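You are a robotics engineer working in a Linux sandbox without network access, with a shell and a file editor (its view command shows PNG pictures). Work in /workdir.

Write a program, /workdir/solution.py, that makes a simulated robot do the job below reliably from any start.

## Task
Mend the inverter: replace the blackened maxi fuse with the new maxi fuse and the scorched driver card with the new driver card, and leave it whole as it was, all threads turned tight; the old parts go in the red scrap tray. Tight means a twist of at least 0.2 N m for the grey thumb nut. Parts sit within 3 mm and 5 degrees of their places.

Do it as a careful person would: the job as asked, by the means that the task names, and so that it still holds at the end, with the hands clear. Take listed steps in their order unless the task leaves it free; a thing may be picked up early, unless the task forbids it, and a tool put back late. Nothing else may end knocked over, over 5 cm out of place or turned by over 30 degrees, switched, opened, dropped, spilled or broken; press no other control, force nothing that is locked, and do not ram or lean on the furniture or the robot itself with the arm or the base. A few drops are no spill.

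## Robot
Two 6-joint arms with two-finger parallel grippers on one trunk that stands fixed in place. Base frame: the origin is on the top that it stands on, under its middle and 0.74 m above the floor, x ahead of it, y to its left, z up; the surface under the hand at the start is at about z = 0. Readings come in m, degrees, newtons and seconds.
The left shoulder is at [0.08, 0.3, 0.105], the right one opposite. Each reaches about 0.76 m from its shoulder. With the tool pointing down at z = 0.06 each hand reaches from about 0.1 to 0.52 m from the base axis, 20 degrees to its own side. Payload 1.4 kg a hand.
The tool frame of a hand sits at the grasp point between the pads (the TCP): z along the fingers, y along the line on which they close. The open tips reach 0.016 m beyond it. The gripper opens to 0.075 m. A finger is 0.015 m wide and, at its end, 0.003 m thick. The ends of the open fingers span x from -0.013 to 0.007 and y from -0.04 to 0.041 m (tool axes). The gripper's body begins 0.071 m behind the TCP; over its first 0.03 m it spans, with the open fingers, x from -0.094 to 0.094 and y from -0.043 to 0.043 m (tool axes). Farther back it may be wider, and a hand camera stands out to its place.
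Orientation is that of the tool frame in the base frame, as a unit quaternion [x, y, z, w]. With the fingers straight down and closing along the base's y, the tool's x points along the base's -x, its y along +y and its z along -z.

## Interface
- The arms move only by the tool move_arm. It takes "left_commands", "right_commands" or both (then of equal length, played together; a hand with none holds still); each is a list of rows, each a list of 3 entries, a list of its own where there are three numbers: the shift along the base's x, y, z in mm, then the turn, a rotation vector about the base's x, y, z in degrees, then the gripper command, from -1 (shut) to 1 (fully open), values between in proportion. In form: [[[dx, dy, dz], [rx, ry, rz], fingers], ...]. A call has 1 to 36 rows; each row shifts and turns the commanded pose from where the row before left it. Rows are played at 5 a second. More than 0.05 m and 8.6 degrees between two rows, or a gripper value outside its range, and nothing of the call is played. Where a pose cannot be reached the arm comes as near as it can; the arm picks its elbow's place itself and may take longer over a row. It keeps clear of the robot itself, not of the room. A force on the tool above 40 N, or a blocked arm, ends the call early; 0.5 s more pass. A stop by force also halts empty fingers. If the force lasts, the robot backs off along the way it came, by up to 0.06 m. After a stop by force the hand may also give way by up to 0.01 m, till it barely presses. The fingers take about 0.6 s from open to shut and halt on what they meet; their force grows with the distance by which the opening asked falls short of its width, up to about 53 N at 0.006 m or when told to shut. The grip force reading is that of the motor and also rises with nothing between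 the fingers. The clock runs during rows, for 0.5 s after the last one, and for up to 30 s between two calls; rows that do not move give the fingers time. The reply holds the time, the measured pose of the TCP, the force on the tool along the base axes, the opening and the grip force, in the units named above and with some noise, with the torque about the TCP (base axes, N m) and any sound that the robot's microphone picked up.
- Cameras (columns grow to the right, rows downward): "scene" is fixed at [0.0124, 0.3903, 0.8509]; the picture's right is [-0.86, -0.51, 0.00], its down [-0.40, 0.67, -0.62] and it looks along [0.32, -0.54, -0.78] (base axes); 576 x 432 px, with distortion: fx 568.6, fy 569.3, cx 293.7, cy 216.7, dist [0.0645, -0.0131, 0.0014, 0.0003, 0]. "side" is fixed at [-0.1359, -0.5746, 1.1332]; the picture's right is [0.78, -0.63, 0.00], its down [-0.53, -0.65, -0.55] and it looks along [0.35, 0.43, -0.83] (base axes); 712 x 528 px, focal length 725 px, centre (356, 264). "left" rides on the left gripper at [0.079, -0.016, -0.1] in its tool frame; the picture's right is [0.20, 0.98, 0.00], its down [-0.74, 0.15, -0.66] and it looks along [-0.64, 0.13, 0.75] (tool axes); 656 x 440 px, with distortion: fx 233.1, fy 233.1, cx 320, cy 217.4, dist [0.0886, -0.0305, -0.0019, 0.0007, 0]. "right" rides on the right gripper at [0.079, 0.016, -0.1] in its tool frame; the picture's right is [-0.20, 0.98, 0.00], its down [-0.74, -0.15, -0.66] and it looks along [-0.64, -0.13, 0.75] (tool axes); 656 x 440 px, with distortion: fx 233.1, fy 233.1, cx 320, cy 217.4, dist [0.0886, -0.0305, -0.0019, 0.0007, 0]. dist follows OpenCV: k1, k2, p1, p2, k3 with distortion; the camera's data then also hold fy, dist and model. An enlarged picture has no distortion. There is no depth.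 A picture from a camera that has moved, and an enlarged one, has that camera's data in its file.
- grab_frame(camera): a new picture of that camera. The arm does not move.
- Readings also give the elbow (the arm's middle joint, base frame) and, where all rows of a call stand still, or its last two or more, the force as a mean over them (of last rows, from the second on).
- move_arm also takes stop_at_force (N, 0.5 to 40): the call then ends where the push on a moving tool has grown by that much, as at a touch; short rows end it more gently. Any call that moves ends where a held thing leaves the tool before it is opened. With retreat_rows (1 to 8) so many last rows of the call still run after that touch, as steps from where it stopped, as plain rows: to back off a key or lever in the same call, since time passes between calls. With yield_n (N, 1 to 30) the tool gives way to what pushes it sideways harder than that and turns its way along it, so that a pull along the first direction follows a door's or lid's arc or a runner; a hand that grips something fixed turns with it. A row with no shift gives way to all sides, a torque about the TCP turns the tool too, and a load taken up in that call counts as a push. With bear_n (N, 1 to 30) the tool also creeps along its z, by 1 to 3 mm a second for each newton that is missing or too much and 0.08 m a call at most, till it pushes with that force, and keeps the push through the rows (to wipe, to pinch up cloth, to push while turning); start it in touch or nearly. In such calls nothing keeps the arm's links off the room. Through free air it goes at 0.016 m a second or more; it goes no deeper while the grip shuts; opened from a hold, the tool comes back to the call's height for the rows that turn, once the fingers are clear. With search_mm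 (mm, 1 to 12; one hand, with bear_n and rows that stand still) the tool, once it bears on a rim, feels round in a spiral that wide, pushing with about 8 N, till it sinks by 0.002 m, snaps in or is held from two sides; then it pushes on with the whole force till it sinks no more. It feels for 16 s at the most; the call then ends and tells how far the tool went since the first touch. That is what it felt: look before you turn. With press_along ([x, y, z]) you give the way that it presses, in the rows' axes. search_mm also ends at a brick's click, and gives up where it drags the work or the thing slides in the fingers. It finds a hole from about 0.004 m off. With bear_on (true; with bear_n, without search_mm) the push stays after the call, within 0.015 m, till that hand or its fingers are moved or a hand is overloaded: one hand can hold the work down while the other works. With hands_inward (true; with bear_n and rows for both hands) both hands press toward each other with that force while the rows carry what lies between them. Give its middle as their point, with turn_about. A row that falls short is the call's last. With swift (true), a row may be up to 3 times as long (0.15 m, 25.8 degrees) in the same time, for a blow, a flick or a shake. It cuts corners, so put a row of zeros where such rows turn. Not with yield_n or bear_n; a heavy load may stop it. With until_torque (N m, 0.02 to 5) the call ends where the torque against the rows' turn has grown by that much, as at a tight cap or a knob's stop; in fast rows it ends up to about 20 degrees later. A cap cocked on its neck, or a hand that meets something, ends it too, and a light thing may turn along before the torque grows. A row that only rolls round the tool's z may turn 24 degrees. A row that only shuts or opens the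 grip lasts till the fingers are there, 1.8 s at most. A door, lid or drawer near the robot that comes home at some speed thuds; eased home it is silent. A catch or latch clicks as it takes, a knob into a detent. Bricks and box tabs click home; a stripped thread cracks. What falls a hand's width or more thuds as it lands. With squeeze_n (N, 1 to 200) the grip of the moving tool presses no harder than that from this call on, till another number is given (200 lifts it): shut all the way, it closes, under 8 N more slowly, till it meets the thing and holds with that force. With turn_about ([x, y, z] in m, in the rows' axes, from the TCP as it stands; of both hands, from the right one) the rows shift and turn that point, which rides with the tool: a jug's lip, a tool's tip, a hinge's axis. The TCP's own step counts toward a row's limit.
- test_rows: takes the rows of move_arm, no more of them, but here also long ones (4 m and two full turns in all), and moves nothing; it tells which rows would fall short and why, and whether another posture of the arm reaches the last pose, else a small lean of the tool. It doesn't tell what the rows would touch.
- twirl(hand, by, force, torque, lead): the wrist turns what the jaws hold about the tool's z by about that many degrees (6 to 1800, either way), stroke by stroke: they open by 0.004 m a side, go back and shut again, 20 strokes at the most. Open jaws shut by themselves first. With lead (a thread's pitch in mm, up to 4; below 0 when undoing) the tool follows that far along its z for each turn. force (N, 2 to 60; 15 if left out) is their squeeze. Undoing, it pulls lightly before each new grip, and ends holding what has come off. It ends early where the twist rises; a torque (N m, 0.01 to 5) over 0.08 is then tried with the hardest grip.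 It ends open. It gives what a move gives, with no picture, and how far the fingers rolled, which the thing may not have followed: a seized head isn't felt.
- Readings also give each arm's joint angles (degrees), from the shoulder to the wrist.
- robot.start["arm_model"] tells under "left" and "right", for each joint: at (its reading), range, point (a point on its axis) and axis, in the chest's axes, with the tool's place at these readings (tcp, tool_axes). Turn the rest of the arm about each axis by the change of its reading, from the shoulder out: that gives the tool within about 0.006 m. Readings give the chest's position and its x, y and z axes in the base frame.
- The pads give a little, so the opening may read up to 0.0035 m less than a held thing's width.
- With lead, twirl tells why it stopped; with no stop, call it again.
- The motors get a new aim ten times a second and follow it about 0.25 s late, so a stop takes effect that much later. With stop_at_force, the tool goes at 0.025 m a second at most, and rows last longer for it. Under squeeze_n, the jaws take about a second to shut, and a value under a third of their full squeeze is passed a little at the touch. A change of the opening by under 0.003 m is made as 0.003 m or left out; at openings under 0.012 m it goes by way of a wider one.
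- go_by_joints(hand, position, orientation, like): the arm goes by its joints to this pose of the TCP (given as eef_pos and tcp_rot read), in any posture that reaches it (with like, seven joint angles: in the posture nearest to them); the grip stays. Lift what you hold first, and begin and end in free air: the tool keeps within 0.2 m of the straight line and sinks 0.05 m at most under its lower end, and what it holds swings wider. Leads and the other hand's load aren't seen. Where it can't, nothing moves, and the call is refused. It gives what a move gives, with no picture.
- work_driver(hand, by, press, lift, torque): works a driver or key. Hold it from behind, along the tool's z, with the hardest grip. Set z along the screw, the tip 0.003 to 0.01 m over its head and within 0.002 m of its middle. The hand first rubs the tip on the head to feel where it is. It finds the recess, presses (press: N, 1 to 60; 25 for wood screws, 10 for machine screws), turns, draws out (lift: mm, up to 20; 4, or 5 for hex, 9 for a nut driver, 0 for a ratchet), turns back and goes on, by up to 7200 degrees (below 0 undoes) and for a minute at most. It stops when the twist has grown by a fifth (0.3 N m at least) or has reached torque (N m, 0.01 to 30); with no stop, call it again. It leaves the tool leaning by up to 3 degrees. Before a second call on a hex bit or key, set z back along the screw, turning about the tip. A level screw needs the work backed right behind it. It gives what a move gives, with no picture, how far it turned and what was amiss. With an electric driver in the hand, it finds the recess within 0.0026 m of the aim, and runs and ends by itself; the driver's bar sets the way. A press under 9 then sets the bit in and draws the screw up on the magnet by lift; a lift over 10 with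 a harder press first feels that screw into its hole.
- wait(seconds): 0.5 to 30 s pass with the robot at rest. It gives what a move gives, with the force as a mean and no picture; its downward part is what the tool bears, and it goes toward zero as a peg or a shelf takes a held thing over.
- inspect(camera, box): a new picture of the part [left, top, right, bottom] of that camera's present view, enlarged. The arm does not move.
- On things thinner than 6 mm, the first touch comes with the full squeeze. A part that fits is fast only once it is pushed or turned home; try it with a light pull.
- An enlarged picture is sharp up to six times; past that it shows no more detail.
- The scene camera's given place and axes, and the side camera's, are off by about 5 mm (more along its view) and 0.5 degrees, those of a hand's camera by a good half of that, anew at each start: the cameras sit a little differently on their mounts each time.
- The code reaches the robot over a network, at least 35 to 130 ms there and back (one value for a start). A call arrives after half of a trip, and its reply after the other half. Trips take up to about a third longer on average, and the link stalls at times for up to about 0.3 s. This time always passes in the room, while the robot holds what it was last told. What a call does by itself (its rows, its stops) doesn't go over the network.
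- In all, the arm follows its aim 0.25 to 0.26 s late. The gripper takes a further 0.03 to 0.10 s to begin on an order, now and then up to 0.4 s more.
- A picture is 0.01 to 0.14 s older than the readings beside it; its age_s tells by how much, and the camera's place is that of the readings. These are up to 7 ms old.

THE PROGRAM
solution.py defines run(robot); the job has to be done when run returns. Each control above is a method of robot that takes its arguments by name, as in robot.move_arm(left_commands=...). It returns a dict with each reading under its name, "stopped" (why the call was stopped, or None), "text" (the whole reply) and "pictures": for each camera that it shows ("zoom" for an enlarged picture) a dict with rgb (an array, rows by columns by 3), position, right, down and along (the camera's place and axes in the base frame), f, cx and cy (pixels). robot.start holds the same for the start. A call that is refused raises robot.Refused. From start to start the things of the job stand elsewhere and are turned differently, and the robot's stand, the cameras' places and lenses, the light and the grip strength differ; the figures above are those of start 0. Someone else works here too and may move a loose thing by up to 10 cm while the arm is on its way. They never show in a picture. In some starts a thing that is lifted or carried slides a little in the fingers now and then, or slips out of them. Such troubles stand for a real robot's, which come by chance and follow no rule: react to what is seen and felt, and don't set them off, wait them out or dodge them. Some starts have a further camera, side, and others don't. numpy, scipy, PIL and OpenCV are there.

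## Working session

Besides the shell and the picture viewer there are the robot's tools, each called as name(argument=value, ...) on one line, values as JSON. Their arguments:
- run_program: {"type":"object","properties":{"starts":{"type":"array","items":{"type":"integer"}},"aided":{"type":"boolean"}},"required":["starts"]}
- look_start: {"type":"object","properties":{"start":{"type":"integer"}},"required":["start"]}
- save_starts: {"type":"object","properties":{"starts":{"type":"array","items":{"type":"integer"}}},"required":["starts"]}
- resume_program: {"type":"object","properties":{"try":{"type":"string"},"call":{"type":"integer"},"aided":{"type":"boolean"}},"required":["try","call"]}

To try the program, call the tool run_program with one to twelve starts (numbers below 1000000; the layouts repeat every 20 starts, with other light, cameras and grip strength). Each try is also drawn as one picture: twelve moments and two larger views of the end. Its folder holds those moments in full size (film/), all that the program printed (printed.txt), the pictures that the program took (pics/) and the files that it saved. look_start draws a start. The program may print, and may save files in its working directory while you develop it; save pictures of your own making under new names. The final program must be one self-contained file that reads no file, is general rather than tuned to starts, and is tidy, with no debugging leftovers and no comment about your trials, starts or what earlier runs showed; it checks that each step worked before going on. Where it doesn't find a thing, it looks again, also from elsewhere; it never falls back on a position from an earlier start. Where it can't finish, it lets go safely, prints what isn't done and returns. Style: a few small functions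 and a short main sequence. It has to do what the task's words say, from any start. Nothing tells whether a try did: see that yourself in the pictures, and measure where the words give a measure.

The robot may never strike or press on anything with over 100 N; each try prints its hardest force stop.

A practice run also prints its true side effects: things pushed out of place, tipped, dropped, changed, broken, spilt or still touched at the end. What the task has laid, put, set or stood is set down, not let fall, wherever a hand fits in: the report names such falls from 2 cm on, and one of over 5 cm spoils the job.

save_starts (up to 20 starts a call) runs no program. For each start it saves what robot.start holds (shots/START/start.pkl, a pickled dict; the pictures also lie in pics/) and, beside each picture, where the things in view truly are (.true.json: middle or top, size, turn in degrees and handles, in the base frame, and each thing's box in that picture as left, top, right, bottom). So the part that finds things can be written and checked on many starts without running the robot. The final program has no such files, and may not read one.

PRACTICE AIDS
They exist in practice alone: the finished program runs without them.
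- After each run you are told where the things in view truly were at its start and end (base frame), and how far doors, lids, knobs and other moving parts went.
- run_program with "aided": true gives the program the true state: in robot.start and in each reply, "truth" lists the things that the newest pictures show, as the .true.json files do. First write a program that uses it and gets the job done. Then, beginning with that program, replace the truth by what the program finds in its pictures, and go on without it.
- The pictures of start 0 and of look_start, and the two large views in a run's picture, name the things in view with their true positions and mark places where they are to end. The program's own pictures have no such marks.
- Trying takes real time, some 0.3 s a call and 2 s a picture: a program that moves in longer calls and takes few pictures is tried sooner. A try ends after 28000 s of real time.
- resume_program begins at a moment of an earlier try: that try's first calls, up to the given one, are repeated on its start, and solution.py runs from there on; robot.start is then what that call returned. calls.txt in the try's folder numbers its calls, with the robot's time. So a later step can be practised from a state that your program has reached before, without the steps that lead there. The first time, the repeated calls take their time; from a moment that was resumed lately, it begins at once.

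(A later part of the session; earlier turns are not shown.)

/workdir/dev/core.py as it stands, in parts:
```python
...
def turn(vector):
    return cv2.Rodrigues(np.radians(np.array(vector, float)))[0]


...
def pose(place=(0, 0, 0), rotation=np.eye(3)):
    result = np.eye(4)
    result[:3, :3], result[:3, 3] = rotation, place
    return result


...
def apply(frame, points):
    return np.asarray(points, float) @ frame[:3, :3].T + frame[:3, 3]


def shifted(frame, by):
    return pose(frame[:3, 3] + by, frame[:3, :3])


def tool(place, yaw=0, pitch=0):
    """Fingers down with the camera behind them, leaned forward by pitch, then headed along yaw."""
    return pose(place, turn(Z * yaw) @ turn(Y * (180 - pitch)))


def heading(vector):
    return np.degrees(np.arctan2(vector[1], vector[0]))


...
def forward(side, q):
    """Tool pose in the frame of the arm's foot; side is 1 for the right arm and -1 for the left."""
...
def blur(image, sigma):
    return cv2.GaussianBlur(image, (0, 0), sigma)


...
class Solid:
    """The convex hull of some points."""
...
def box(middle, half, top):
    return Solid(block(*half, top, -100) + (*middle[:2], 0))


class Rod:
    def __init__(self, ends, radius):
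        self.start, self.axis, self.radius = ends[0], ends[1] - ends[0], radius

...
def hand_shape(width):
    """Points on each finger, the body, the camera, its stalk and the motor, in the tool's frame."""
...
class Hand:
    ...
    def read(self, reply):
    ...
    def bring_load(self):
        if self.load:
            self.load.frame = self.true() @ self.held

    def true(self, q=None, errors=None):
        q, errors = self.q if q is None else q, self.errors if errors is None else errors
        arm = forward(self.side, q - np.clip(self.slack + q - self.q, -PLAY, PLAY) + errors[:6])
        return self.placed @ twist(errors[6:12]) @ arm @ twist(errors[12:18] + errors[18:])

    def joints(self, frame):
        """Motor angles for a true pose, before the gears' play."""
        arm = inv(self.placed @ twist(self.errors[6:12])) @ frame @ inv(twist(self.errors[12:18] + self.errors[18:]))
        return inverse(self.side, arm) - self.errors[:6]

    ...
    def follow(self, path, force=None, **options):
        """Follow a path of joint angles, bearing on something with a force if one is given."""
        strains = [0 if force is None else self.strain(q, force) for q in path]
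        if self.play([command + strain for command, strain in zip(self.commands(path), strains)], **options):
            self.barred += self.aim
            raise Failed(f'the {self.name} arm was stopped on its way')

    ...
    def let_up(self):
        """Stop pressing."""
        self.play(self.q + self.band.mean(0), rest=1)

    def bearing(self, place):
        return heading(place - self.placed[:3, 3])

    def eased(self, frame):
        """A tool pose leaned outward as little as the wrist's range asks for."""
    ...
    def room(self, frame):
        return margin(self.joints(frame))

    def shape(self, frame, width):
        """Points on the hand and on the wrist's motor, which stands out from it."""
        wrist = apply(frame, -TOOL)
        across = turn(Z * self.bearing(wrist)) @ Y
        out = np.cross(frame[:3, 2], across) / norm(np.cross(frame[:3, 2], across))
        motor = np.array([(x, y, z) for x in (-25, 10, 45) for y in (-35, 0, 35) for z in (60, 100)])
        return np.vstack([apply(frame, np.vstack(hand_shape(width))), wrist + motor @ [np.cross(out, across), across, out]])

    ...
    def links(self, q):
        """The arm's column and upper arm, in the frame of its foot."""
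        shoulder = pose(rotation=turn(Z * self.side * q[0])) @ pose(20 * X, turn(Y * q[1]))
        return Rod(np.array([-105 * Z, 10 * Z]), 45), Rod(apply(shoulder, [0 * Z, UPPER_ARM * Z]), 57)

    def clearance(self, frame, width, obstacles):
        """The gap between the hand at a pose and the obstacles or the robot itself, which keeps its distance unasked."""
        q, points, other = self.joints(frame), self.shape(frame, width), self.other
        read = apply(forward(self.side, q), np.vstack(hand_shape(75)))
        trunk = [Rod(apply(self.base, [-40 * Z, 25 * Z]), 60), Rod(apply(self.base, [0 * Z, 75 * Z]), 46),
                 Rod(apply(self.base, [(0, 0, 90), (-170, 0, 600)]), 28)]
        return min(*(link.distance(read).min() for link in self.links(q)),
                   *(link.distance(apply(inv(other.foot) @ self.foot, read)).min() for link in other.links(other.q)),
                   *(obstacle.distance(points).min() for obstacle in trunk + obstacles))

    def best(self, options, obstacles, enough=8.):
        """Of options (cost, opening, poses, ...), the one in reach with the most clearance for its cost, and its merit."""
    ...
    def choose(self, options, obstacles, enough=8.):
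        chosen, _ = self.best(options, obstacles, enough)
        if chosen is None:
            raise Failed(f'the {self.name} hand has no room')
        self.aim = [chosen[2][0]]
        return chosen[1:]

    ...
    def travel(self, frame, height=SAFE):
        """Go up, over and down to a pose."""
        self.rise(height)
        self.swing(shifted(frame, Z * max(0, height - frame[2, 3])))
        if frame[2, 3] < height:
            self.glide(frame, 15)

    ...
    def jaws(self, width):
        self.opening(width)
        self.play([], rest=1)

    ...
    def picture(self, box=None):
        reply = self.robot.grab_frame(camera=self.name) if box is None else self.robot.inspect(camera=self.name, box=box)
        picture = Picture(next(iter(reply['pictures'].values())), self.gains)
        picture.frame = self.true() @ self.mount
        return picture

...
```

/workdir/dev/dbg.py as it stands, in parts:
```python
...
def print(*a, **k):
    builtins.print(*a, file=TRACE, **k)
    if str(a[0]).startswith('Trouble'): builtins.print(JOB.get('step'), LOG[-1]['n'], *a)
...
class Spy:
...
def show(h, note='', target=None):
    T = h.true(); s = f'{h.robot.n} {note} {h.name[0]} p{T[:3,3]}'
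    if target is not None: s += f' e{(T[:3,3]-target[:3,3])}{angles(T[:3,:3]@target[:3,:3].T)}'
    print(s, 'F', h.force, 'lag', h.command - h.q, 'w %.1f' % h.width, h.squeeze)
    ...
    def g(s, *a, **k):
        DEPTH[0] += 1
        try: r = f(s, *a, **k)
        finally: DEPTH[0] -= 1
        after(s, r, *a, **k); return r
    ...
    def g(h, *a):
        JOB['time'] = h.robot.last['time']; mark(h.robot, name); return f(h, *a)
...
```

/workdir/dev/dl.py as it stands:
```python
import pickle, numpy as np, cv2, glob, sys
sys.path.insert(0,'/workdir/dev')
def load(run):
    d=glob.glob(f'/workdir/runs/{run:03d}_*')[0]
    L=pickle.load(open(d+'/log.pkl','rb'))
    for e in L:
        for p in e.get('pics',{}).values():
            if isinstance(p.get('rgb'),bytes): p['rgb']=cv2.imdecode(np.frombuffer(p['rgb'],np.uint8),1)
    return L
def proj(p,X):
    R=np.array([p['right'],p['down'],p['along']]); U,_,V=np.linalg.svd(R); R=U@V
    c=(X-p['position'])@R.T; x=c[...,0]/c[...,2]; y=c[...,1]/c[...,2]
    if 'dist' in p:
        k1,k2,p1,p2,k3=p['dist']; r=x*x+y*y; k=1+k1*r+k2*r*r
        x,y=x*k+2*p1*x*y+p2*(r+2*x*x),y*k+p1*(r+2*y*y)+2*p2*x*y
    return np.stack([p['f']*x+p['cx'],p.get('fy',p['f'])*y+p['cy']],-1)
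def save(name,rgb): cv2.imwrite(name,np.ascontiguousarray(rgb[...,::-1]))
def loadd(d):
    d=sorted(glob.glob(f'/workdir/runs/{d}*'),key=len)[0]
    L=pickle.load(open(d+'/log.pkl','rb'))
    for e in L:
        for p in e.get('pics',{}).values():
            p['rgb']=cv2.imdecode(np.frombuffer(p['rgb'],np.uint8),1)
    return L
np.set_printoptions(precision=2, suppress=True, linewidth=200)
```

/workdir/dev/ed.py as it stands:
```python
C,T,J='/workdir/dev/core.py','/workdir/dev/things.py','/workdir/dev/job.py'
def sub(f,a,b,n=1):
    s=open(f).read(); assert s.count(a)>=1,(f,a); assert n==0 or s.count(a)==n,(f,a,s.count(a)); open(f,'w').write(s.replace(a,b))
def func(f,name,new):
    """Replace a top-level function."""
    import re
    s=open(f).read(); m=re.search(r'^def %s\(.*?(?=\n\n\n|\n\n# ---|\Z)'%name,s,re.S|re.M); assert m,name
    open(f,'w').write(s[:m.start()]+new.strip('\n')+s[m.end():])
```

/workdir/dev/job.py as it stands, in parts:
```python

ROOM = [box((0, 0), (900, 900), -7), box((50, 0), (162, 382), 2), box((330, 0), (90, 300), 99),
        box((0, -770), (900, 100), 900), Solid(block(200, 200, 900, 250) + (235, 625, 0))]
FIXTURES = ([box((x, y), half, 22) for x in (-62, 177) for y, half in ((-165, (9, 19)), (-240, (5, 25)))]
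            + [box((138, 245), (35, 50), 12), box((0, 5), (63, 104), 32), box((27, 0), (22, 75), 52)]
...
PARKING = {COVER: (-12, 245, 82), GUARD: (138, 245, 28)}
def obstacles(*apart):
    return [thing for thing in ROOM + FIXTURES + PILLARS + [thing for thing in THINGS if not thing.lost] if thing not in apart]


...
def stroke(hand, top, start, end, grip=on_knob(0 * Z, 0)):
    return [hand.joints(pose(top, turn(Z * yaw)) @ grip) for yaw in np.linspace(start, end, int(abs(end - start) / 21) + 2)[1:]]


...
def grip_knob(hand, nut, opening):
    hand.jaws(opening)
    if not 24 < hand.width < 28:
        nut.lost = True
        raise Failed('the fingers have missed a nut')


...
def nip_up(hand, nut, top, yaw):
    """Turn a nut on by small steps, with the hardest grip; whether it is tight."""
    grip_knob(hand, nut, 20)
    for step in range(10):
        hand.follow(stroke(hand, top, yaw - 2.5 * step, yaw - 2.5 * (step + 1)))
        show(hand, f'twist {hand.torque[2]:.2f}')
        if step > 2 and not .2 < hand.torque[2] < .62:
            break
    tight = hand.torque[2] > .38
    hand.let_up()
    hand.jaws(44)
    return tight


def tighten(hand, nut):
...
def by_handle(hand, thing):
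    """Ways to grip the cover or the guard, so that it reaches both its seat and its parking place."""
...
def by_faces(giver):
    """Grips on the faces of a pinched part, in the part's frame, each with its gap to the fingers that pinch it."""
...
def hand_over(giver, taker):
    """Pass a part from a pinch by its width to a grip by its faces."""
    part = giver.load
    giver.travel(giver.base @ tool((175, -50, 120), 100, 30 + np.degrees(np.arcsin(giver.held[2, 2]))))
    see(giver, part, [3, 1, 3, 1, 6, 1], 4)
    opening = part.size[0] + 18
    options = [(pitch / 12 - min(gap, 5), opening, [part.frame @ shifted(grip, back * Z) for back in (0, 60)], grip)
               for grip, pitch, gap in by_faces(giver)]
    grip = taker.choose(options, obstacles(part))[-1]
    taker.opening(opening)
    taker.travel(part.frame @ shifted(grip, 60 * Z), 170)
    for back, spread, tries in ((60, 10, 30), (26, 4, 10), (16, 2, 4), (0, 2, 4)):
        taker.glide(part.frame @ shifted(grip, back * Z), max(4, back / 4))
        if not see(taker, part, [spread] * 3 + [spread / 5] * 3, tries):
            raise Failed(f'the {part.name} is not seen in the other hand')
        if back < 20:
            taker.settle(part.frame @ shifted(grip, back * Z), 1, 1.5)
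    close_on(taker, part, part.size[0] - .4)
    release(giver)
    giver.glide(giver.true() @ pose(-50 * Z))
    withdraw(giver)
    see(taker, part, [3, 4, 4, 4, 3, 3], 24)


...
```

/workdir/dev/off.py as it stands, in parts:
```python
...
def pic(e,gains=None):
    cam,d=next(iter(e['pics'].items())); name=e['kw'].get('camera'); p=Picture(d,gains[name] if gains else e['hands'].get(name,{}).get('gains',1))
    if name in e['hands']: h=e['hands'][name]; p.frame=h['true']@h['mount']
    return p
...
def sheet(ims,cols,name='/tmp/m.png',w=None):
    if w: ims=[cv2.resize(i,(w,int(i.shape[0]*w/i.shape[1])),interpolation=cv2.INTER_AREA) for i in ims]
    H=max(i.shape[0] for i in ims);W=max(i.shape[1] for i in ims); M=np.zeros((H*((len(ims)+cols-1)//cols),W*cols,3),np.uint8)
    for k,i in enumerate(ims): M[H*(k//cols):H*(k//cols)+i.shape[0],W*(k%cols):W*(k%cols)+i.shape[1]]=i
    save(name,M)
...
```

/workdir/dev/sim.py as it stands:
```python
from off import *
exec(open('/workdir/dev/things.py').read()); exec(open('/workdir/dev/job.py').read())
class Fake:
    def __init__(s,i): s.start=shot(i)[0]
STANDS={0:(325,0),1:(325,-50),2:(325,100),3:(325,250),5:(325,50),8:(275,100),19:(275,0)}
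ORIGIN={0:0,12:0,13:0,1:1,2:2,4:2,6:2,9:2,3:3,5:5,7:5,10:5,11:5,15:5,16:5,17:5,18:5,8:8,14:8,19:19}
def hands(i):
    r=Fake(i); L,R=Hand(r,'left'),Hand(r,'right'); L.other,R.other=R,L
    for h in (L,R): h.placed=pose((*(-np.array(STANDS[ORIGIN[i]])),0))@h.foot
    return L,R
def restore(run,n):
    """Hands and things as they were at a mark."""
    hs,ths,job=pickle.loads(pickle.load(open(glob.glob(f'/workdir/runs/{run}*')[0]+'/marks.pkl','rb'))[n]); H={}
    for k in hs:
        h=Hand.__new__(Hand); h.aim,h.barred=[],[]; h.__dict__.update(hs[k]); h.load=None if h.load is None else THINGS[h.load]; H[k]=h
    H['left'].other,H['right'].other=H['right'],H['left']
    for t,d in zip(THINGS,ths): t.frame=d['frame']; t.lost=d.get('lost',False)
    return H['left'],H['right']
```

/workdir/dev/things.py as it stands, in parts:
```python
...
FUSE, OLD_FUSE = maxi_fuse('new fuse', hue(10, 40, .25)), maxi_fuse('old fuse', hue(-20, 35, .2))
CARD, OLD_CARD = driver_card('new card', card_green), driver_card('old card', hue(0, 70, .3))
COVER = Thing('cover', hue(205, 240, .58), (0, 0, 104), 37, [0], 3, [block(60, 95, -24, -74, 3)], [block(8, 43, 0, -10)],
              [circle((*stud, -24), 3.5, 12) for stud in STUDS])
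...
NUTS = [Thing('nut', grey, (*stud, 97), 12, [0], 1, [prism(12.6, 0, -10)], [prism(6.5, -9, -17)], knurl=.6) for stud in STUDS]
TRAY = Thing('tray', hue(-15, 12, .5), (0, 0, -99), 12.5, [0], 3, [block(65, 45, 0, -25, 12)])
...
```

```bash
cd /workdir && export PYTHONPATH=$PYTHONPATH:/workdir/dev && cat > /tmp/mv2.py <<'E'
exec(open('/tmp/mv.py').read().split('for lay in')[0])
for lay,a,d in ((3,0,0),(3,100,55),(8,100,55),(8,160,95),(2,120,55)):
    L,R=hands(lay)
    for h in (L,R):
        foot=h.placed[:3,3]; aside=max(0,h.side*foot[1]+(440 if h.side>0 else 285)); place=foot+(max(205**2-aside**2,70**2)**.5,-h.side*aside,45)
        h.q=h.joints(h.eased(tool(place,h.bearing(place),10)))
    TRAY.frame=pose((32,-215,33)); OLD_FUSE.lost=OLD_CARD.lost=True
    for n,y in zip(NUTS,(84,28,-84,-28)): n.frame=pose((118,y,25))
    COVER.frame=pose(np.array(PARKING[COVER])+d*turn(Z*a)@X); print(lay,a,d,L.placed[:3,3])
    for c,o,fr,w in list(by_handle(L,COVER))[::2]:
        print('  yaw %.0f pitch %.0f'%(heading(fr[0][:3,1])-90,np.degrees(np.arcsin(-fr[0][2,0]))),[round(L.room(f)) for f in fr],[round(L.clearance(f,o,obstacles(COVER))) for f in fr], L.joints(fr[0]).round())
E
python3 /tmp/mv2.py | cut -c1-150
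```

```text
3 0 0 [-265.   50.  105.]
  yaw -90 pitch 0 [-3, 17, 2, -3, -3] [60, 13, 75, 60, 82] [ -31.    6.  108.   66.   90. -121.]
  yaw -90 pitch 10 [-8, 19, 3, -8, -8] [62, 12, 75, 62, 62] [ -36.   11.  102.   74.   82. -126.]
  yaw -90 pitch 20 [-14, 19, 3, -14, -14] [63, 12, 73, 63, 45] [ -40.   17.   94.   82.   75. -132.]
  yaw -90 pitch 30 [-20, 18, 3, -20, -20] [34, 12, 73, 34, 34] [ -44.   24.   87.   91.   69. -138.]
  yaw -90 pitch 40 [-26, 16, 0, -26, -27] [26, 12, 75, 26, 4] [ -47.   31.   79.  101.   64. -144.]
  yaw 90 pitch 5 [23, 16, 1, 23, 10] [57, 12, 76, 57, 57] [-42.  14.  98.  65.  94.  48.]
  yaw 90 pitch 15 [30, 13, -2, 30, 16] [60, 12, 74, 60, 90] [-38.   8. 104.  58. 102.  51.]
  yaw 90 pitch 25 [36, 9, -7, 36, 23] [39, 12, 72, 39, 99] [-33.   3. 111.  52. 111.  54.]
  yaw 90 pitch 35 [43, 1, -12, 43, 29] [21, 12, 74, 21, 76] [-28.  -1. 117.  45. 120.  57.]
3 100 55 [-265.   50.  105.]
  yaw -90 pitch 0 [-12, 17, 2, -3, -3] [42, 13, 75, 60, 82] [ -40.   11.  102.   67.   90. -130.]
  yaw -90 pitch 10 [-16, 19, 3, -8, -8] [42, 12, 75, 62, 62] [ -44.   17.   94.   76.   83. -134.]
  yaw -90 pitch 20 [-21, 19, 3, -14, -14] [9, 12, 73, 63, 45] [ -47.   24.   85.   86.   77. -139.]
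  yaw -90 pitch 30 [-26, 18, 3, -20, -20] [1, 12, 73, 34, 34] [ -50.   32.   75.   97.   71. -144.]
  yaw -90 pitch 40 [-32, 16, 0, -26, -27] [11, 12, 75, 26, 4] [ -53.   41.   64.  109.   67. -150.]
  yaw 90 pitch 5 [21, 16, 1, 23, 10] [17, 12, 76, 57, 57] [-49.  21.  89.  67.  93.  41.]
  yaw 90 pitch 15 [30, 13, -2, 30, 16] [28, 12, 74, 60, 90] [-46.  14.  98.  58. 100.  43.]
  yaw 90 pitch 25 [39, 9, -7, 36, 23] [61, 12, 72, 39, 99] [-42.   8. 106.  49. 108.  45.]
  yaw 90 pitch 35 [48, 1, -12, 43, 29] [57, 12, 74, 21, 76] [-38.   3. 114.  40. 117.  46.]
8 100 55 [-215.  200.  105.]
  yaw -90 pitch 0 [12, 16, 0, 20, 7] [42, 13, 75, 60, 82] [ -16.  -15.  127.   68.   90. -106.]
  yaw -90 pitch 10 [4, 23, 8, 18, 4] [55, 12, 75, 62, 62] [ -24.  -12.  124.   72.   81. -114.]
  yaw -90 pitch 20 [-4, 30, 14, 10, 1] [26, 12, 73, 63, 45] [ -31.   -7.  120.   77.   73. -122.]
  yaw -90 pitch 30 [-13, 37, 21, 1, -4] [-8, 12, 73, 59, 48] [ -37.   -0.  116.   84.   66. -131.]
  yaw -90 pitch 40 [-21, 43, 28, -9, -10] [3, 12, 75, 21, 21] [ -42.    7.  112.   91.   61. -139.]
  yaw 90 pitch 5 [24, -11, -11, 22, 8] [12, 12, 76, 63, 83] [-34.  -9. 122.  64.  94.  56.]
  yaw 90 pitch 15 [26, -16, -16, 22, 9] [49, 12, 74, 60, 88] [-27. -14. 125.  62. 103.  62.]
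  yaw 90 pitch 25 [28, -22, -22, 22, 8] [63, 12, 72, 39, 87] [-20. -17. 128.  60. 113.  69.]
  yaw 90 pitch 35 [29, -28, -28, 19, 5] [57, 12, 61, 21, 76] [-12. -18. 131.  59. 124.  76.]
8 160 95 [-215.  200.  105.]
  yaw -90 pitch 0 [11, 16, 0, 20, 7] [-12, 13, 75, 60, 82] [ -16.  -36.  139.   77.   90. -106.]
  yaw -90 pitch 10 [-1, 23, 8, 18, 4] [-5, 12, 75, 62, 62] [ -29.  -31.  136.   80.   81. -119.]
  yaw -90 pitch 20 [-13, 30, 14, 10, 1] [1, 12, 73, 63, 45] [ -39.  -24.  133.   85.   75. -131.]
  yaw -90 pitch 30 [-23, 37, 21, 1, -4] [1, 12, 73, 59, 48] [ -47.  -16.  129.   89.   70. -141.]
  yaw -90 pitch 40 [-32, 43, 28, -9, -10] [1, 12, 75, 21, 21] [ -53.   -7.  127.   94.   67. -150.]
  yaw 90 pitch 5 [19, -11, -11, 22, 8] [15, 12, 76, 63, 83] [-43. -27. 134.  69.  94.  47.]
  yaw 90 pitch 15 [20, -16, -16, 22, 9] [9, 12, 74, 60, 88] [-34. -34. 137.  68. 102.  55.]
  yaw 90 pitch 25 [19, -22, -22, 22, 8] [4, 12, 72, 39, 87] [-22. -38. 139.  69. 113.  65.]
  yaw 90 pitch 35 [17, -28, -28, 19, 5] [-3, 12, 61, 21, 76] [ -9. -39. 141.  71. 125.  79.]
2 120 55 [-265.  200.  105.]
  yaw -90 pitch 0 [16, 14, -2, 22, 9] [44, 13, 75, 60, 82] [ -12.   -8.  122.   66.   90. -102.]
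  yaw -90 pitch 10 [9, 21, 5, 20, 6] [55, 12, 75, 62, 62] [ -19.   -6.  119.   70.   81. -109.]
  yaw -90 pitch 20 [1, 28, 12, 14, 3] [39, 12, 73, 63, 45] [ -26.   -2.  115.   76.   72. -117.]
  yaw -90 pitch 30 [-7, 34, 19, 6, -2] [1, 12, 73, 63, 48] [ -31.    4.  111.   82.   65. -125.]
  yaw -90 pitch 40 [-16, 41, 25, -3, -8] [15, 12, 75, 29, 29] [ -36.   10.  107.   89.   59. -134.]
  yaw 90 pitch 5 [24, -5, -5, 23, 9] [24, 12, 76, 63, 89] [-28.  -3. 117.  64.  94.  62.]
  yaw 90 pitch 15 [26, -10, -11, 24, 10] [62, 12, 74, 60, 101] [-22.  -7. 120.  62. 104.  67.]
  yaw 90 pitch 25 [28, -16, -21, 23, 9] [63, 12, 72, 39, 99] [-15. -10. 123.  60. 114.  73.]
  yaw 90 pitch 35 [28, -22, -31, 21, 7] [50, 12, 56, 21, 76] [ -8. -10. 125.  60. 125.  80.]
```

```bash
cd /workdir; python3 - <<'E'
import json,glob
for f in sorted(glob.glob('/workdir/shots/[0139]/pics/*scene.true.json')):
    d=json.load(open(f)); d=d if isinstance(d,list) else d.get('things',d)
    for t in d:
        if 'leaf' in t['name']: print(f[14:20],t)
E
ls shots/0/pics
```

```text
/0/pic {'name': 'inverter leaflet', 'centre': [0.646, -0.037, 0.133], 'size': [0.42, 0.193, 0.265], 'yaw': -91.0, 'tilt': 0, 'foot_top_z': [0.0, 0.265], 'box': [-4, 22, 224, 314]}
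/1/pic {'name': 'inverter leaflet', 'centre': [0.643, -0.05, 0.133], 'size': [0.42, 0.193, 0.265], 'yaw': -90.0, 'tilt': 0, 'foot_top_z': [0.0, 0.265], 'box': [-4, 13, 222, 263]}
/3/pic {'name': 'inverter leaflet', 'centre': [0.643, 0.25, 0.133], 'size': [0.42, 0.193, 0.265], 'yaw': -90.0, 'tilt': 0, 'foot_top_z': [0.0, 0.265], 'box': [-2, 102, 205, 337]}
/9/pic {'name': 'inverter leaflet', 'centre': [0.643, 0.1, 0.133], 'size': [0.42, 0.193, 0.265], 'yaw': -90.0, 'tilt': 0, 'foot_top_z': [0.0, 0.265], 'box': [131, -7, 376, 131]}
000_left.json
000_left.png
000_left.true.json
000_right.json
000_right.png
000_right.true.json
000_scene.json
000_scene.png
000_scene.true.json
000_side.json
000_side.png
000_side.true.json
```

View /workdir/start0/pics/000_side.png

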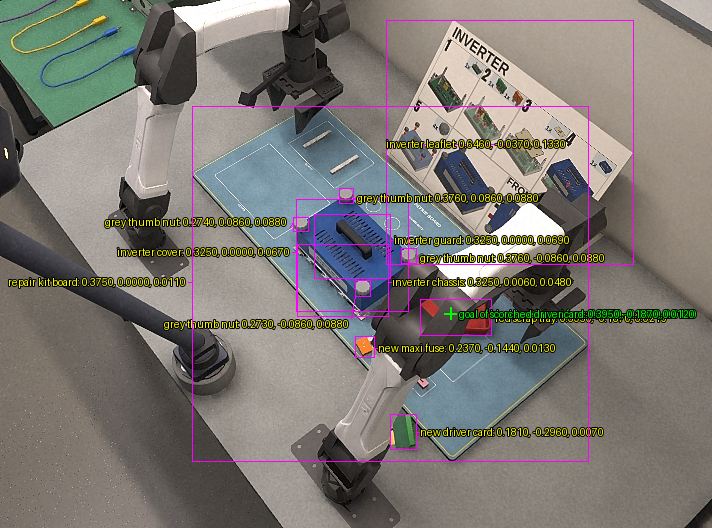

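```bash
cd /workdir && python3 - <<'E'
import pickle,numpy as np,glob,itertools
np.set_printoptions(precision=0,suppress=True)
for run in ('033_start63','029_start43'):
    L=[e for e in pickle.load(open(f'/workdir/runs/{run}/log.pkl','rb')) if 'right_elbow' in e]
    print(run,[(g[0]['n'],g[-1]['n'],round(1000*min(e['right_elbow'][1] for e in g)), int(any('leant' in e['text'] for e in g))) for k,g in itertools.groupby(L,lambda e:e['right_elbow'][1]<-.345) if k for g in [list(g)]])
for f in glob.glob('/workdir/runs/*/trace.txt'):
    s=[l for l in open(f) if 'leant' in l]
    if s: print(f,len(s),s[0][:120].strip())
E
```

```text
033_start63 [(492, 524, -370, 1), (650, 668, -363, 0)]
029_start43 [(461, 484, -366, 0)]
/workdir/runs/019_start19/trace.txt 8 1 !! move_arm the left forearm leant on something, up to 14 N
/workdir/runs/033_start63/trace.txt 6 492 !! move_arm the right forearm leant on something, up to 30 N | stopped in row 9 (right hand): the arm was blocked (f
/workdir/runs/019_start1/trace.txt 18 1 !! move_arm the left forearm leant on something, up to 18 N | stopped in row 4 (left hand): the arm was blocked; the c
/workdir/runs/015_start28/trace.txt 2 21 new driver card r p[-256.34 -225.22  129.89] z[-0.74  3.9 ] e[ 0.66 11.78 19.89] [ 3.9   0.78 -1.07] F [1.9 2.6 5.2]
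/workdir/runs/019_start3/trace.txt 48 13 !! move_arm the right forearm leant on something, up to 15 N
```

```bash
cd /workdir && export PYTHONPATH=$PYTHONPATH:/workdir/dev && cp dev/job.py /tmp/job_033.py && cp dev/core.py /tmp/core_033.py && cp dev/things.py /tmp/things_033.py && python3 - <<'E'
from ed import *
sub(C,'''        """The gap between the hand at a pose and the obstacles or the robot itself, which keeps its distance unasked."""
        q, points, other = self.joints(frame), self.shape(frame, width), self.other
        read = apply(forward(self.side, q), np.vstack(hand_shape(75)))
''','''        """The gap between the arm at a pose and the obstacles or the robot itself, which keeps its distance unasked."""
        q, other = self.joints(frame), self.other
        elbow = apply(self.placed, self.links(q)[1].end + np.outer([-54, 54], Y))
        points, read = np.vstack([self.shape(frame, width), elbow]), apply(forward(self.side, q), np.vstack(hand_shape(75)))
''')
sub(C,"self.start, self.axis, self.radius = ends[0], ends[1] - ends[0], radius","(self.start, self.end), self.axis, self.radius = ends, ends[1] - ends[0], radius")
sub(J,'''ROOM = [box((0, 0), (900, 900), -7), box((50, 0), (162, 382), 2), box((330, 0), (90, 300), 99),
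''','''ROOM = [box((0, 0), (900, 900), -7), box((50, 0), (162, 382), 2),
        Solid(np.array([(x, y, z) for x, z in ((222, 0), (415, 0), (415, 265)) for y in (-260, 260)])),
''')
sub(J,'''    giver.travel(giver.base @ tool((175, -50, 120), 100, 30 + np.degrees(np.arcsin(giver.held[2, 2]))))
''','''    pitch = 30 + np.degrees(np.arcsin(giver.held[2, 2]))
    meetings = [(out / 10, 50, [giver.eased(giver.base @ tool((175 + out, -50 - aside, 120), 100, pitch))])
                for out, aside in ((0, 0), (25, 10), (50, 25), (70, 40))]
    giver.travel(giver.choose(meetings, obstacles(part), 15)[1][0])
''')
sub(J,'''    grip_knob(hand, nut, 20)
    for step in range(10):
        hand.follow(stroke(hand, top, yaw - 2.5 * step, yaw - 2.5 * (step + 1)))
        show(hand, f'twist {hand.torque[2]:.2f}')
        if step > 2 and not .2 < hand.torque[2] < .62:
            break
    tight = hand.torque[2] > .38
    hand.let_up()
    hand.jaws(44)
    return tight
''','''    grip_knob(hand, nut, 20)
    twists = []
    for step in range(10):
        hand.follow(stroke(hand, top, yaw - 2.5 * step, yaw - 2.5 * (step + 1)))
        show(hand, f'twist {hand.torque[2]:.2f}')
        twists.append(hand.torque[2])
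        if step > 2 and not .2 < twists[-1] < .62:
            break
    hand.let_up()
    hand.jaws(44)
    return max(twists) > .44 and twists[-1] > .28
''')
E
cat > /tmp/ho.py <<'E'
from sim import *
import re,time
for run in sorted(glob.glob('/workdir/runs/033_*'))+['/workdir/runs/029_start43']:
    name=run.split('/')[-1]
    for n in [int(m) for m in re.findall(r'==== mark (\d+) hand_over',open(run+'/trace.txt').read())]:
        L,R=restore(name,n); part=R.load; giver=R
        pitch = 30 + np.degrees(np.arcsin(giver.held[2, 2]))
        meetings = [(out / 10, 50, [giver.eased(giver.base @ tool((175 + out, -50 - aside, 120), 100, pitch))]) for out, aside in ((0, 0), (25, 10), (50, 25), (70, 40))]
        gaps=[round(R.clearance(m[2][0],50,obstacles(part))) for m in meetings]; rooms=[round(R.room(m[2][0])) for m in meetings]
        c,m=R.best(meetings,obstacles(part),15)
        R.q=R.joints(c[2][0]); R.slack*=0; R.bring_load()
        opening=part.size[0]+18
        options=[(pitch / 12 - min(gap, 5), opening, [part.frame @ shifted(grip, back * Z) for back in (0, 60)], (pitch,round(float(gap),1))) for grip, pitch, gap in by_faces(R)]
        c2,m=L.best(options,obstacles(part))
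        print(name,n,part.name,round(pitch),gaps,rooms,c[0],c2 and c2[-1],round(m,1))
E
python3 /tmp/ho.py
```

```text
033_start41 541 new fuse 65 [45, 30, 31, 37] [26, 29, 31, 27] 0.0 (12, 4.6) 11.6
033_start41 678 new card 55 [51, 32, 33, 39] [35, 37, 41, 38] 0.0 (12, 5.3) 12.0
033_start45 486 new fuse 65 [46, 34, 20, 26] [27, 30, 27, 23] 0.0 (12, 4.7) 11.7
033_start45 597 new card 55 [50, 36, 18, 27] [36, 38, 37, 34] 0.0 (18, 5.7) 11.5
033_start47 544 new fuse 65 [46, 35, 22, 32] [28, 32, 29, 27] 0.0 (12, 4.8) 11.8
033_start47 713 new card 55 [50, 36, 24, 33] [36, 39, 40, 37] 0.0 (18, 5.1) 11.5
033_start54 455 new fuse 56 [37, 47, 56, 64] [34, 37, 38, 35] 0.0 (18, 3.0) 9.5
033_start54 576 new card 55 [37, 47, 60, 65] [35, 38, 39, 36] 0.0 (12, 4.6) 11.6
033_start56 539 new fuse 56 [51, 37, 24, 33] [34, 37, 35, 33] 0.0 (12, 3.9) 10.9
033_start56 652 new card 47 [55, 39, 25, 34] [41, 43, 44, 39] 0.0 (24, 4.2) 10.2
033_start57 509 new fuse 65 [49, 36, 23, 33] [27, 31, 28, 25] 0.0 (18, 5.1) 11.5
033_start57 630 new card 55 [51, 37, 25, 34] [36, 39, 39, 36] 0.0 (12, 4.8) 11.8
033_start58 499 new fuse 65 [48, 39, 24, 31] [27, 31, 27, 25] 0.0 (18, 4.3) 10.8
033_start58 630 new card 56 [52, 39, 24, 32] [35, 38, 37, 35] 0.0 (18, 5.0) 11.5
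033_start59 496 new fuse 65 [27, 24, 20, 20] [24, 27, 27, 24] 0.0 (12, 4.3) 11.3
033_start59 669 new card 54 [27, 23, 18, 18] [33, 36, 39, 36] 0.0 (12, 4.8) 11.8
033_start60 572 new fuse 66 [44, 33, 22, 20] [29, 29, 26, 24] 0.0 (12, 4.4) 11.4
033_start60 774 new card 60 [48, 34, 20, 19] [34, 36, 32, 30] 0.0 (24, 3.1) 9.1
033_start62 552 new fuse 64 [51, 47, 51, 51] [30, 34, 30, 27] 0.0 (30, 4.1) 9.6
033_start62 915 new card 45 [60, 49, 63, 69] [45, 45, 41, 36] 0.0 (24, 3.9) 9.9
033_start63 490 new fuse 64 [-9, 13, 33, 47] [28, 32, 28, 26] 2.5 (24, 4.8) 10.8
033_start63 497 new fuse 64 [-9, 13, 33, 47] [28, 32, 28, 26] 2.5 (24, 4.8) 10.8
033_start63 648 new card 46 [2, 18, 33, 44] [44, 45, 41, 37] 2.5 (24, 4.3) 10.3
033_start64 536 new fuse 65 [49, 49, 49, 49] [28, 32, 28, 26] 0.0 (12, 4.3) 11.3
033_start64 705 new card 55 [60, 51, 66, 69] [37, 40, 39, 36] 0.0 (12, 5.6) 12.0
029_start43 459 new fuse 65 [8, 28, 46, 58] [29, 31, 27, 25] 2.5 (24, 4.5) 10.5
```

```bash
cd /workdir && export PYTHONPATH=$PYTHONPATH:/workdir/dev && cat dev/fake.py | head -70; grep -n "tilts\|\.height\|ground(\|resting(" dev/job.py dev/things.py | cut -c1-170
```

```text
"""Kinematic smoke test of the job code: fake.py LAYOUT"""
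from sim import *
import time
np.set_printoptions(precision=1,suppress=True,linewidth=200)
G=sys.modules['sim'].__dict__; i=int(sys.argv[1]); S,TH=shot(i); O=np.array([*STANDS[ORIGIN[i]],0.]); G['show']=lambda *a:None; G['truth']=lambda *a:None
class Robot:
    Refused=ValueError
    def __init__(s): s.start=S; s.r={k:v for k,v in S.items()}; s.n=0; s.block={'left':0,'right':0}
    def move_arm(s,**kw):
        s.n+=1; r=s.r=dict(s.r,stopped=None,text='heard: snap')
        for h in ('left','right'):
            for sh,ro,g in kw.get(h+'_commands',[]):
                r[h+'_eef_pos']=np.array(r[h+'_eef_pos'])+np.array(sh)/1000; r[h+'_tcp_rot']=(Rotation.from_rotvec(ro,degrees=True)*Rotation.from_quat(r[h+'_tcp_rot'])).as_quat()
                w=(g+1)*37.5; r[h+'_width']=max(w,s.block[h])/1000; r[h+'_finger_force']=50*(w<s.block[h]); r[h+'_ft_torque']=[0,0,.7*(H[h].place[2]<100.5)]; r[h+'_wrist_force']=[0,0,0]
                if w>s.block[h]: s.block[h]=0
        return r
    def go_by_joints(s,**kw): return s.r
    def grab_frame(s,camera,box=None): return {'pictures':{camera:S['pictures'][camera]}}
    inspect=grab_frame
R=Robot(); H={}
def wrapf(obj,name,f):
    old=obj[name] if isinstance(obj,dict) else getattr(obj,name); new=lambda *a,**k:f(old,*a,**k)
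    obj.__setitem__(name,new) if isinstance(obj,dict) else setattr(obj,name,new)
def init(old,h,*a): old(h,*a); H[h.name]=h; h.band=h.band*0
wrapf(Hand,'__init__',init); sys.modules['core'].DEAD_BAND*=0
Hand.locate=Hand.calibrate=lambda h:True; Hand.balance=lambda h:None
def jaws(old,h,w):
    if w in(20,21,23): R.block[h.name]=25
    if w==0 and not R.block[h.name]: R.block[h.name]=8
    old(h,w)
wrapf(Hand,'jaws',jaws)
def close(old,h,t,w,*a): R.block[h.name]=w-.8; old(h,t,w,*a)
wrapf(G,'close_on',close)
def free(old,h):
    was=h.true(); ok=h.load is None; ok and old(h); return ok
wrapf(G,'comes_free',free)
Thing.track=lambda t,p,f,*a,**k:(f,.9)
def lying(t,p,near,*a):
    n={FUSE:'new maxi fuse',CARD:'new driver card',TRAY:'red scrap tray'}.get(t)
    if n is None or hasattr(t,'was'): return t.frame,.9
    T=TH[n]; c=1000*np.array(T.get('centre',T.get('top')))-O; c[2]=ground(c)+t.height
    if norm((c-near)[:2])>40: return t.frame,0
    t.was=1; return t.laid(c,T['yaw']+(0 if t is TRAY else -90),t.tilts[0]),.9
Thing.lying=lying
def sight(old,hands,t):
    n={FUSE:'new maxi fuse',CARD:'new driver card',TRAY:'red scrap tray'}.get(t)
    for k,p in enumerate(old(hands,t)):
        if k>1: break
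    T=TH[n]; c=1000*np.array(T.get('centre',T.get('top')))-O; c[2]=ground(c)+t.height; yield c
wrapf(G,'sightings',sight)
def att(old,hands,step,*a):
    t=time.time(); n=R.n; ok=old(hands,step,*a); print(step.__name__,ok,R.n-n,'%.1fs'%(time.time()-t),end=' | '); return ok
wrapf(G,'attempt',att)
G['run'](R)
dev/job.py:116:        yield np.r_[near[:2], apply(thing.seat, thing.middle)[2] if thing.over_seat else ground(near) + thing.height]
dev/job.py:118:        places = [np.r_[rim.mean(0), thing.height + 6] for rim in patches(picture, thing.colour(picture), thing.height + 6)
dev/job.py:542:    part.frame = part.laid((*part.place[:2], 12 + part.height), 0, part.tilts[0])
dev/job.py:595:    good, tilt = 0, min(part.tilts + [-tilt for tilt in part.tilts], key=lambda tilt: abs(np.sin(np.radians(tilt)) + part.frame[2, 0]))
dev/job.py:598:        spot[2] = ground(spot) + part.height
dev/job.py:784:        frame = shifted(frame, Z * (ground(spot) - thing.lowest(frame)))
dev/things.py:9:    It comes to rest with one of its tilts about y, and with its middle at height over the ground.
dev/things.py:13:    def __init__(self, name, colour, seat, height, tilts, step, body, trim=(), marks=(), knurl=0.):
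dev/things.py:14:        self.name, self.colour, self.seat, self.height, self.tilts = name, colour, pose(seat), height, tilts
dev/things.py:112:        area = self.silhouette(picture, inv(picture.frame) @ self.laid(near, 0, self.tilts[0])).sum() + 1
dev/things.py:114:        patch, middle, found = labels == best, resting(picture, centres[best], self.height), []
dev/things.py:115:        for tilt, first in itertools.product(self.tilts, (0, 180) if self.tilts[0] else (-90,)):
dev/things.py:121:        return shifted(frame, resting(picture, picture.project(middle), self.height) - middle), score
dev/things.py:124:def ground(place):
dev/things.py:129:def resting(picture, pixel, height):
dev/things.py:131:    return picture.on_level(pixel, ground(picture.on_level(pixel, height + 4)[0]) + height)[0]
```

```bash
cd /workdir && export PYTHONPATH=$PYTHONPATH:/workdir/dev && cat dev/off.py | head -50; cat > /tmp/old.py <<'E'
from sim import *
import re
ims=[]
for s in (41,45,47,54,56,57,58,59,60,62,63,64):
    run=f'033_start{s}'; L={e['n']:e for e in pickle.load(open(f'/workdir/runs/{run}/log.pkl','rb'))}
    n=[int(m) for m in re.findall(r'^(\d+) covered',open(f'/workdir/runs/{run}/trace.txt').read(),re.M)][-1]
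    e=L[n]; p=next(iter(e['pics'].values())); rgb=cv2.imdecode(np.frombuffer(p['rgb'],np.uint8),1)*e['hands'][e['kw']['camera']]['gains']
    ims.append(cv2.resize(np.clip(rgb,0,255).astype(np.uint8)[...,::-1],(328,220)))
cv2.imwrite('/tmp/m.png',np.vstack([np.hstack(ims[k:k+4]) for k in (0,4,8)]))
E
python3 /tmp/old.py
```

```text
import sys; sys.path.insert(0,'/workdir/dev')
from core import *
from dl import loadd, save
import pickle, json, glob
def shot(i):
    s=pickle.load(open(f'/workdir/shots/{i}/start.pkl','rb'))
    th={}
    for f in glob.glob(f'/workdir/shots/{i}/pics/*.true.json'):
        for t in json.load(open(f))['things']: th.setdefault(t['name'],t)
    return s,th
def pic(e,gains=None):
    cam,d=next(iter(e['pics'].items())); name=e['kw'].get('camera'); p=Picture(d,gains[name] if gains else e['hands'].get(name,{}).get('gains',1))
    if name in e['hands']: h=e['hands'][name]; p.frame=h['true']@h['mount']
    return p
def draw(p,pts,col=(0,255,0),im=None,k=1):
    im=cv2.resize(p.rgb.astype(np.uint8),None,fx=k,fy=k,interpolation=cv2.INTER_CUBIC) if im is None else im
    for x,y in (p.project(pts)+.5)*k-.5:
        if abs(x)<5000 and abs(y)<5000: cv2.circle(im,(int(round(x*16)),int(round(y*16))),12,col,-1,cv2.LINE_AA,4)
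    return im
def sheet(ims,cols,name='/tmp/m.png',w=None):
    if w: ims=[cv2.resize(i,(w,int(i.shape[0]*w/i.shape[1])),interpolation=cv2.INTER_AREA) for i in ims]
    H=max(i.shape[0] for i in ims);W=max(i.shape[1] for i in ims); M=np.zeros((H*((len(ims)+cols-1)//cols),W*cols,3),np.uint8)
    for k,i in enumerate(ims): M[H*(k//cols):H*(k//cols)+i.shape[0],W*(k%cols):W*(k%cols)+i.shape[1]]=i
    save(name,M)
def overlay(th,p,frame,fingers=(),k=1,col=(0,255,255),im=None):
    ok=th.visible(apply(inv(frame),p.frame[:3,3]),[Solid(apply(inv(frame),f)) for f in fingers])
    return draw(p,apply(frame,th.wires[ok,:3]),col,im,k)
def fingers_of(h): return [apply(h['true'],finger(h['width'],s,(16,8,-8,-30,-45))) for s in (-1,1)]
def crop(im,p,pt,half,k=1):
    c=(p.project(pt)*k).astype(int); im=np.pad(im,((half,half),(half,half),(0,0))); c=np.clip(c,0,p.size*k); return im[c[1]:c[1]+2*half,c[0]:c[0]+2*half].copy()
def gains_of(L):
    g={}
    for cam in ('left','right'):
        p=pic([e for e in L if e['call']=='grab_frame' and e['kw']['camera']==cam][0],{cam:1})
        c=plan_view(p,p.rgb,np.arange(-100,200,6),np.arange(-370,371,6),8); r,gr,b=c.transpose(2,0,1); g[cam]=white_balance(c[(.62*b<r)&(r<.97*b)&(gr>40)],(.8,1,1.1))
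    return g
```

View /tmp/m.png

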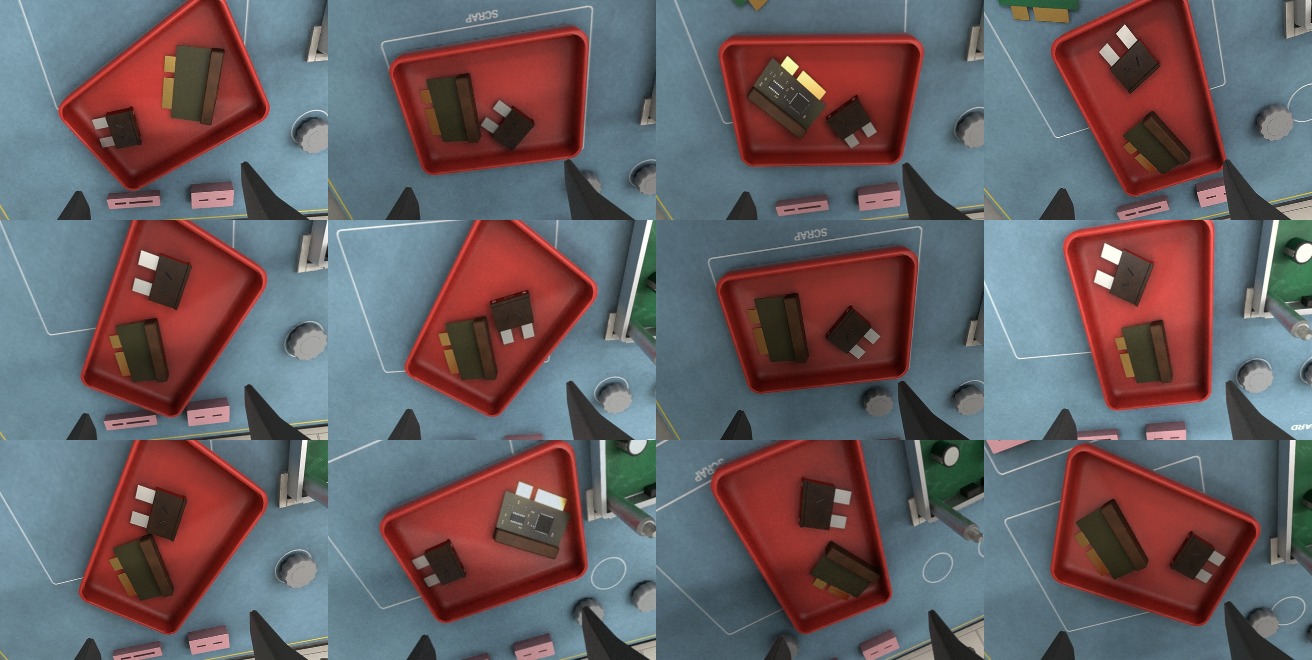

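```bash
cd /workdir && export PYTHONPATH=$PYTHONPATH:/workdir/dev && cat > /tmp/old.py <<'E'
from sim import *
import re
def scorched(picture):
    red, green, blue = blur(picture.rgb, 1).transpose(2, 0, 1) + 1
    return (red > 1.17 * blue) & (green > .95 * blue) & (.9 * green < red) & (red < 2.1 * green) & (red + green < 215)
ims=[]
for s in (41,45,47,54,56,57,58,59,60,62,63,64):
    run=f'033_start{s}'; L={e['n']:e for e in loadd(f'/workdir/runs/{run}/log.pkl')}
    n=[int(m) for m in re.findall(r'^(\d+) covered',open(f'/workdir/runs/{run}/trace.txt').read(),re.M)][-1]
    p=pic(L[n]); im=np.clip(p.rgb,0,255).astype(np.uint8); im[scorched(p)]=(0,255,255); ims.append(im)
sheet(ims,4,w=328)
E
python3 /tmp/old.py
```

```text
Traceback (most recent call last):
  File "/tmp/old.py", line 8, in <module>
    run=f'033_start{s}'; L={e['n']:e for e in loadd(f'/workdir/runs/{run}/log.pkl')}
                                              ~~~~~^^^^^^^^^^^^^^^^^^^^^^^^^^^^^^^^
  File "/workdir/dev/dl.py", line 19, in loadd
    d=sorted(glob.glob(f'/workdir/runs/{d}*'),key=len)[0]
      ~~~~~~~~~~~~~~~~~~~~~~~~~~~~~~~~~~~~~~~~~~~~~~~~^^^
IndexError: list index out of range
```

View /tmp/m.png

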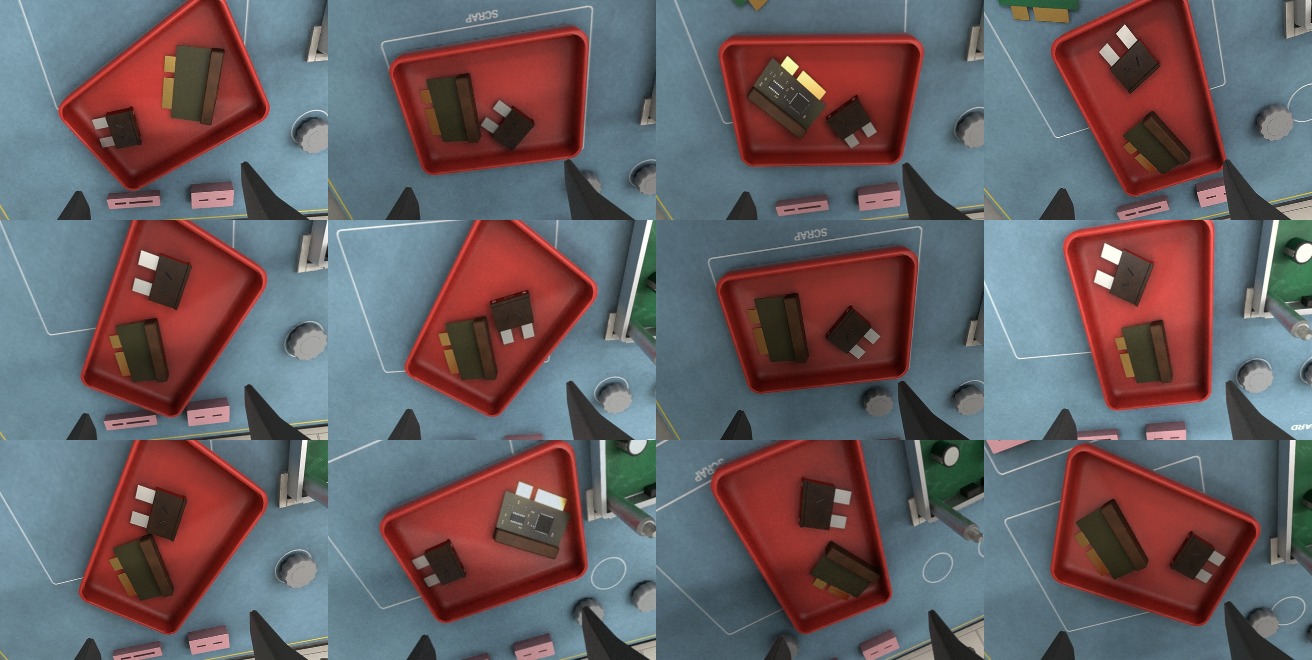

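```bash
cd /workdir && export PYTHONPATH=$PYTHONPATH:/workdir/dev && sed -i "s#loadd(f'/workdir/runs/{run}/log.pkl')#loadd(run)#" /tmp/old.py && python3 /tmp/old.py
```

```text
(no output)
```

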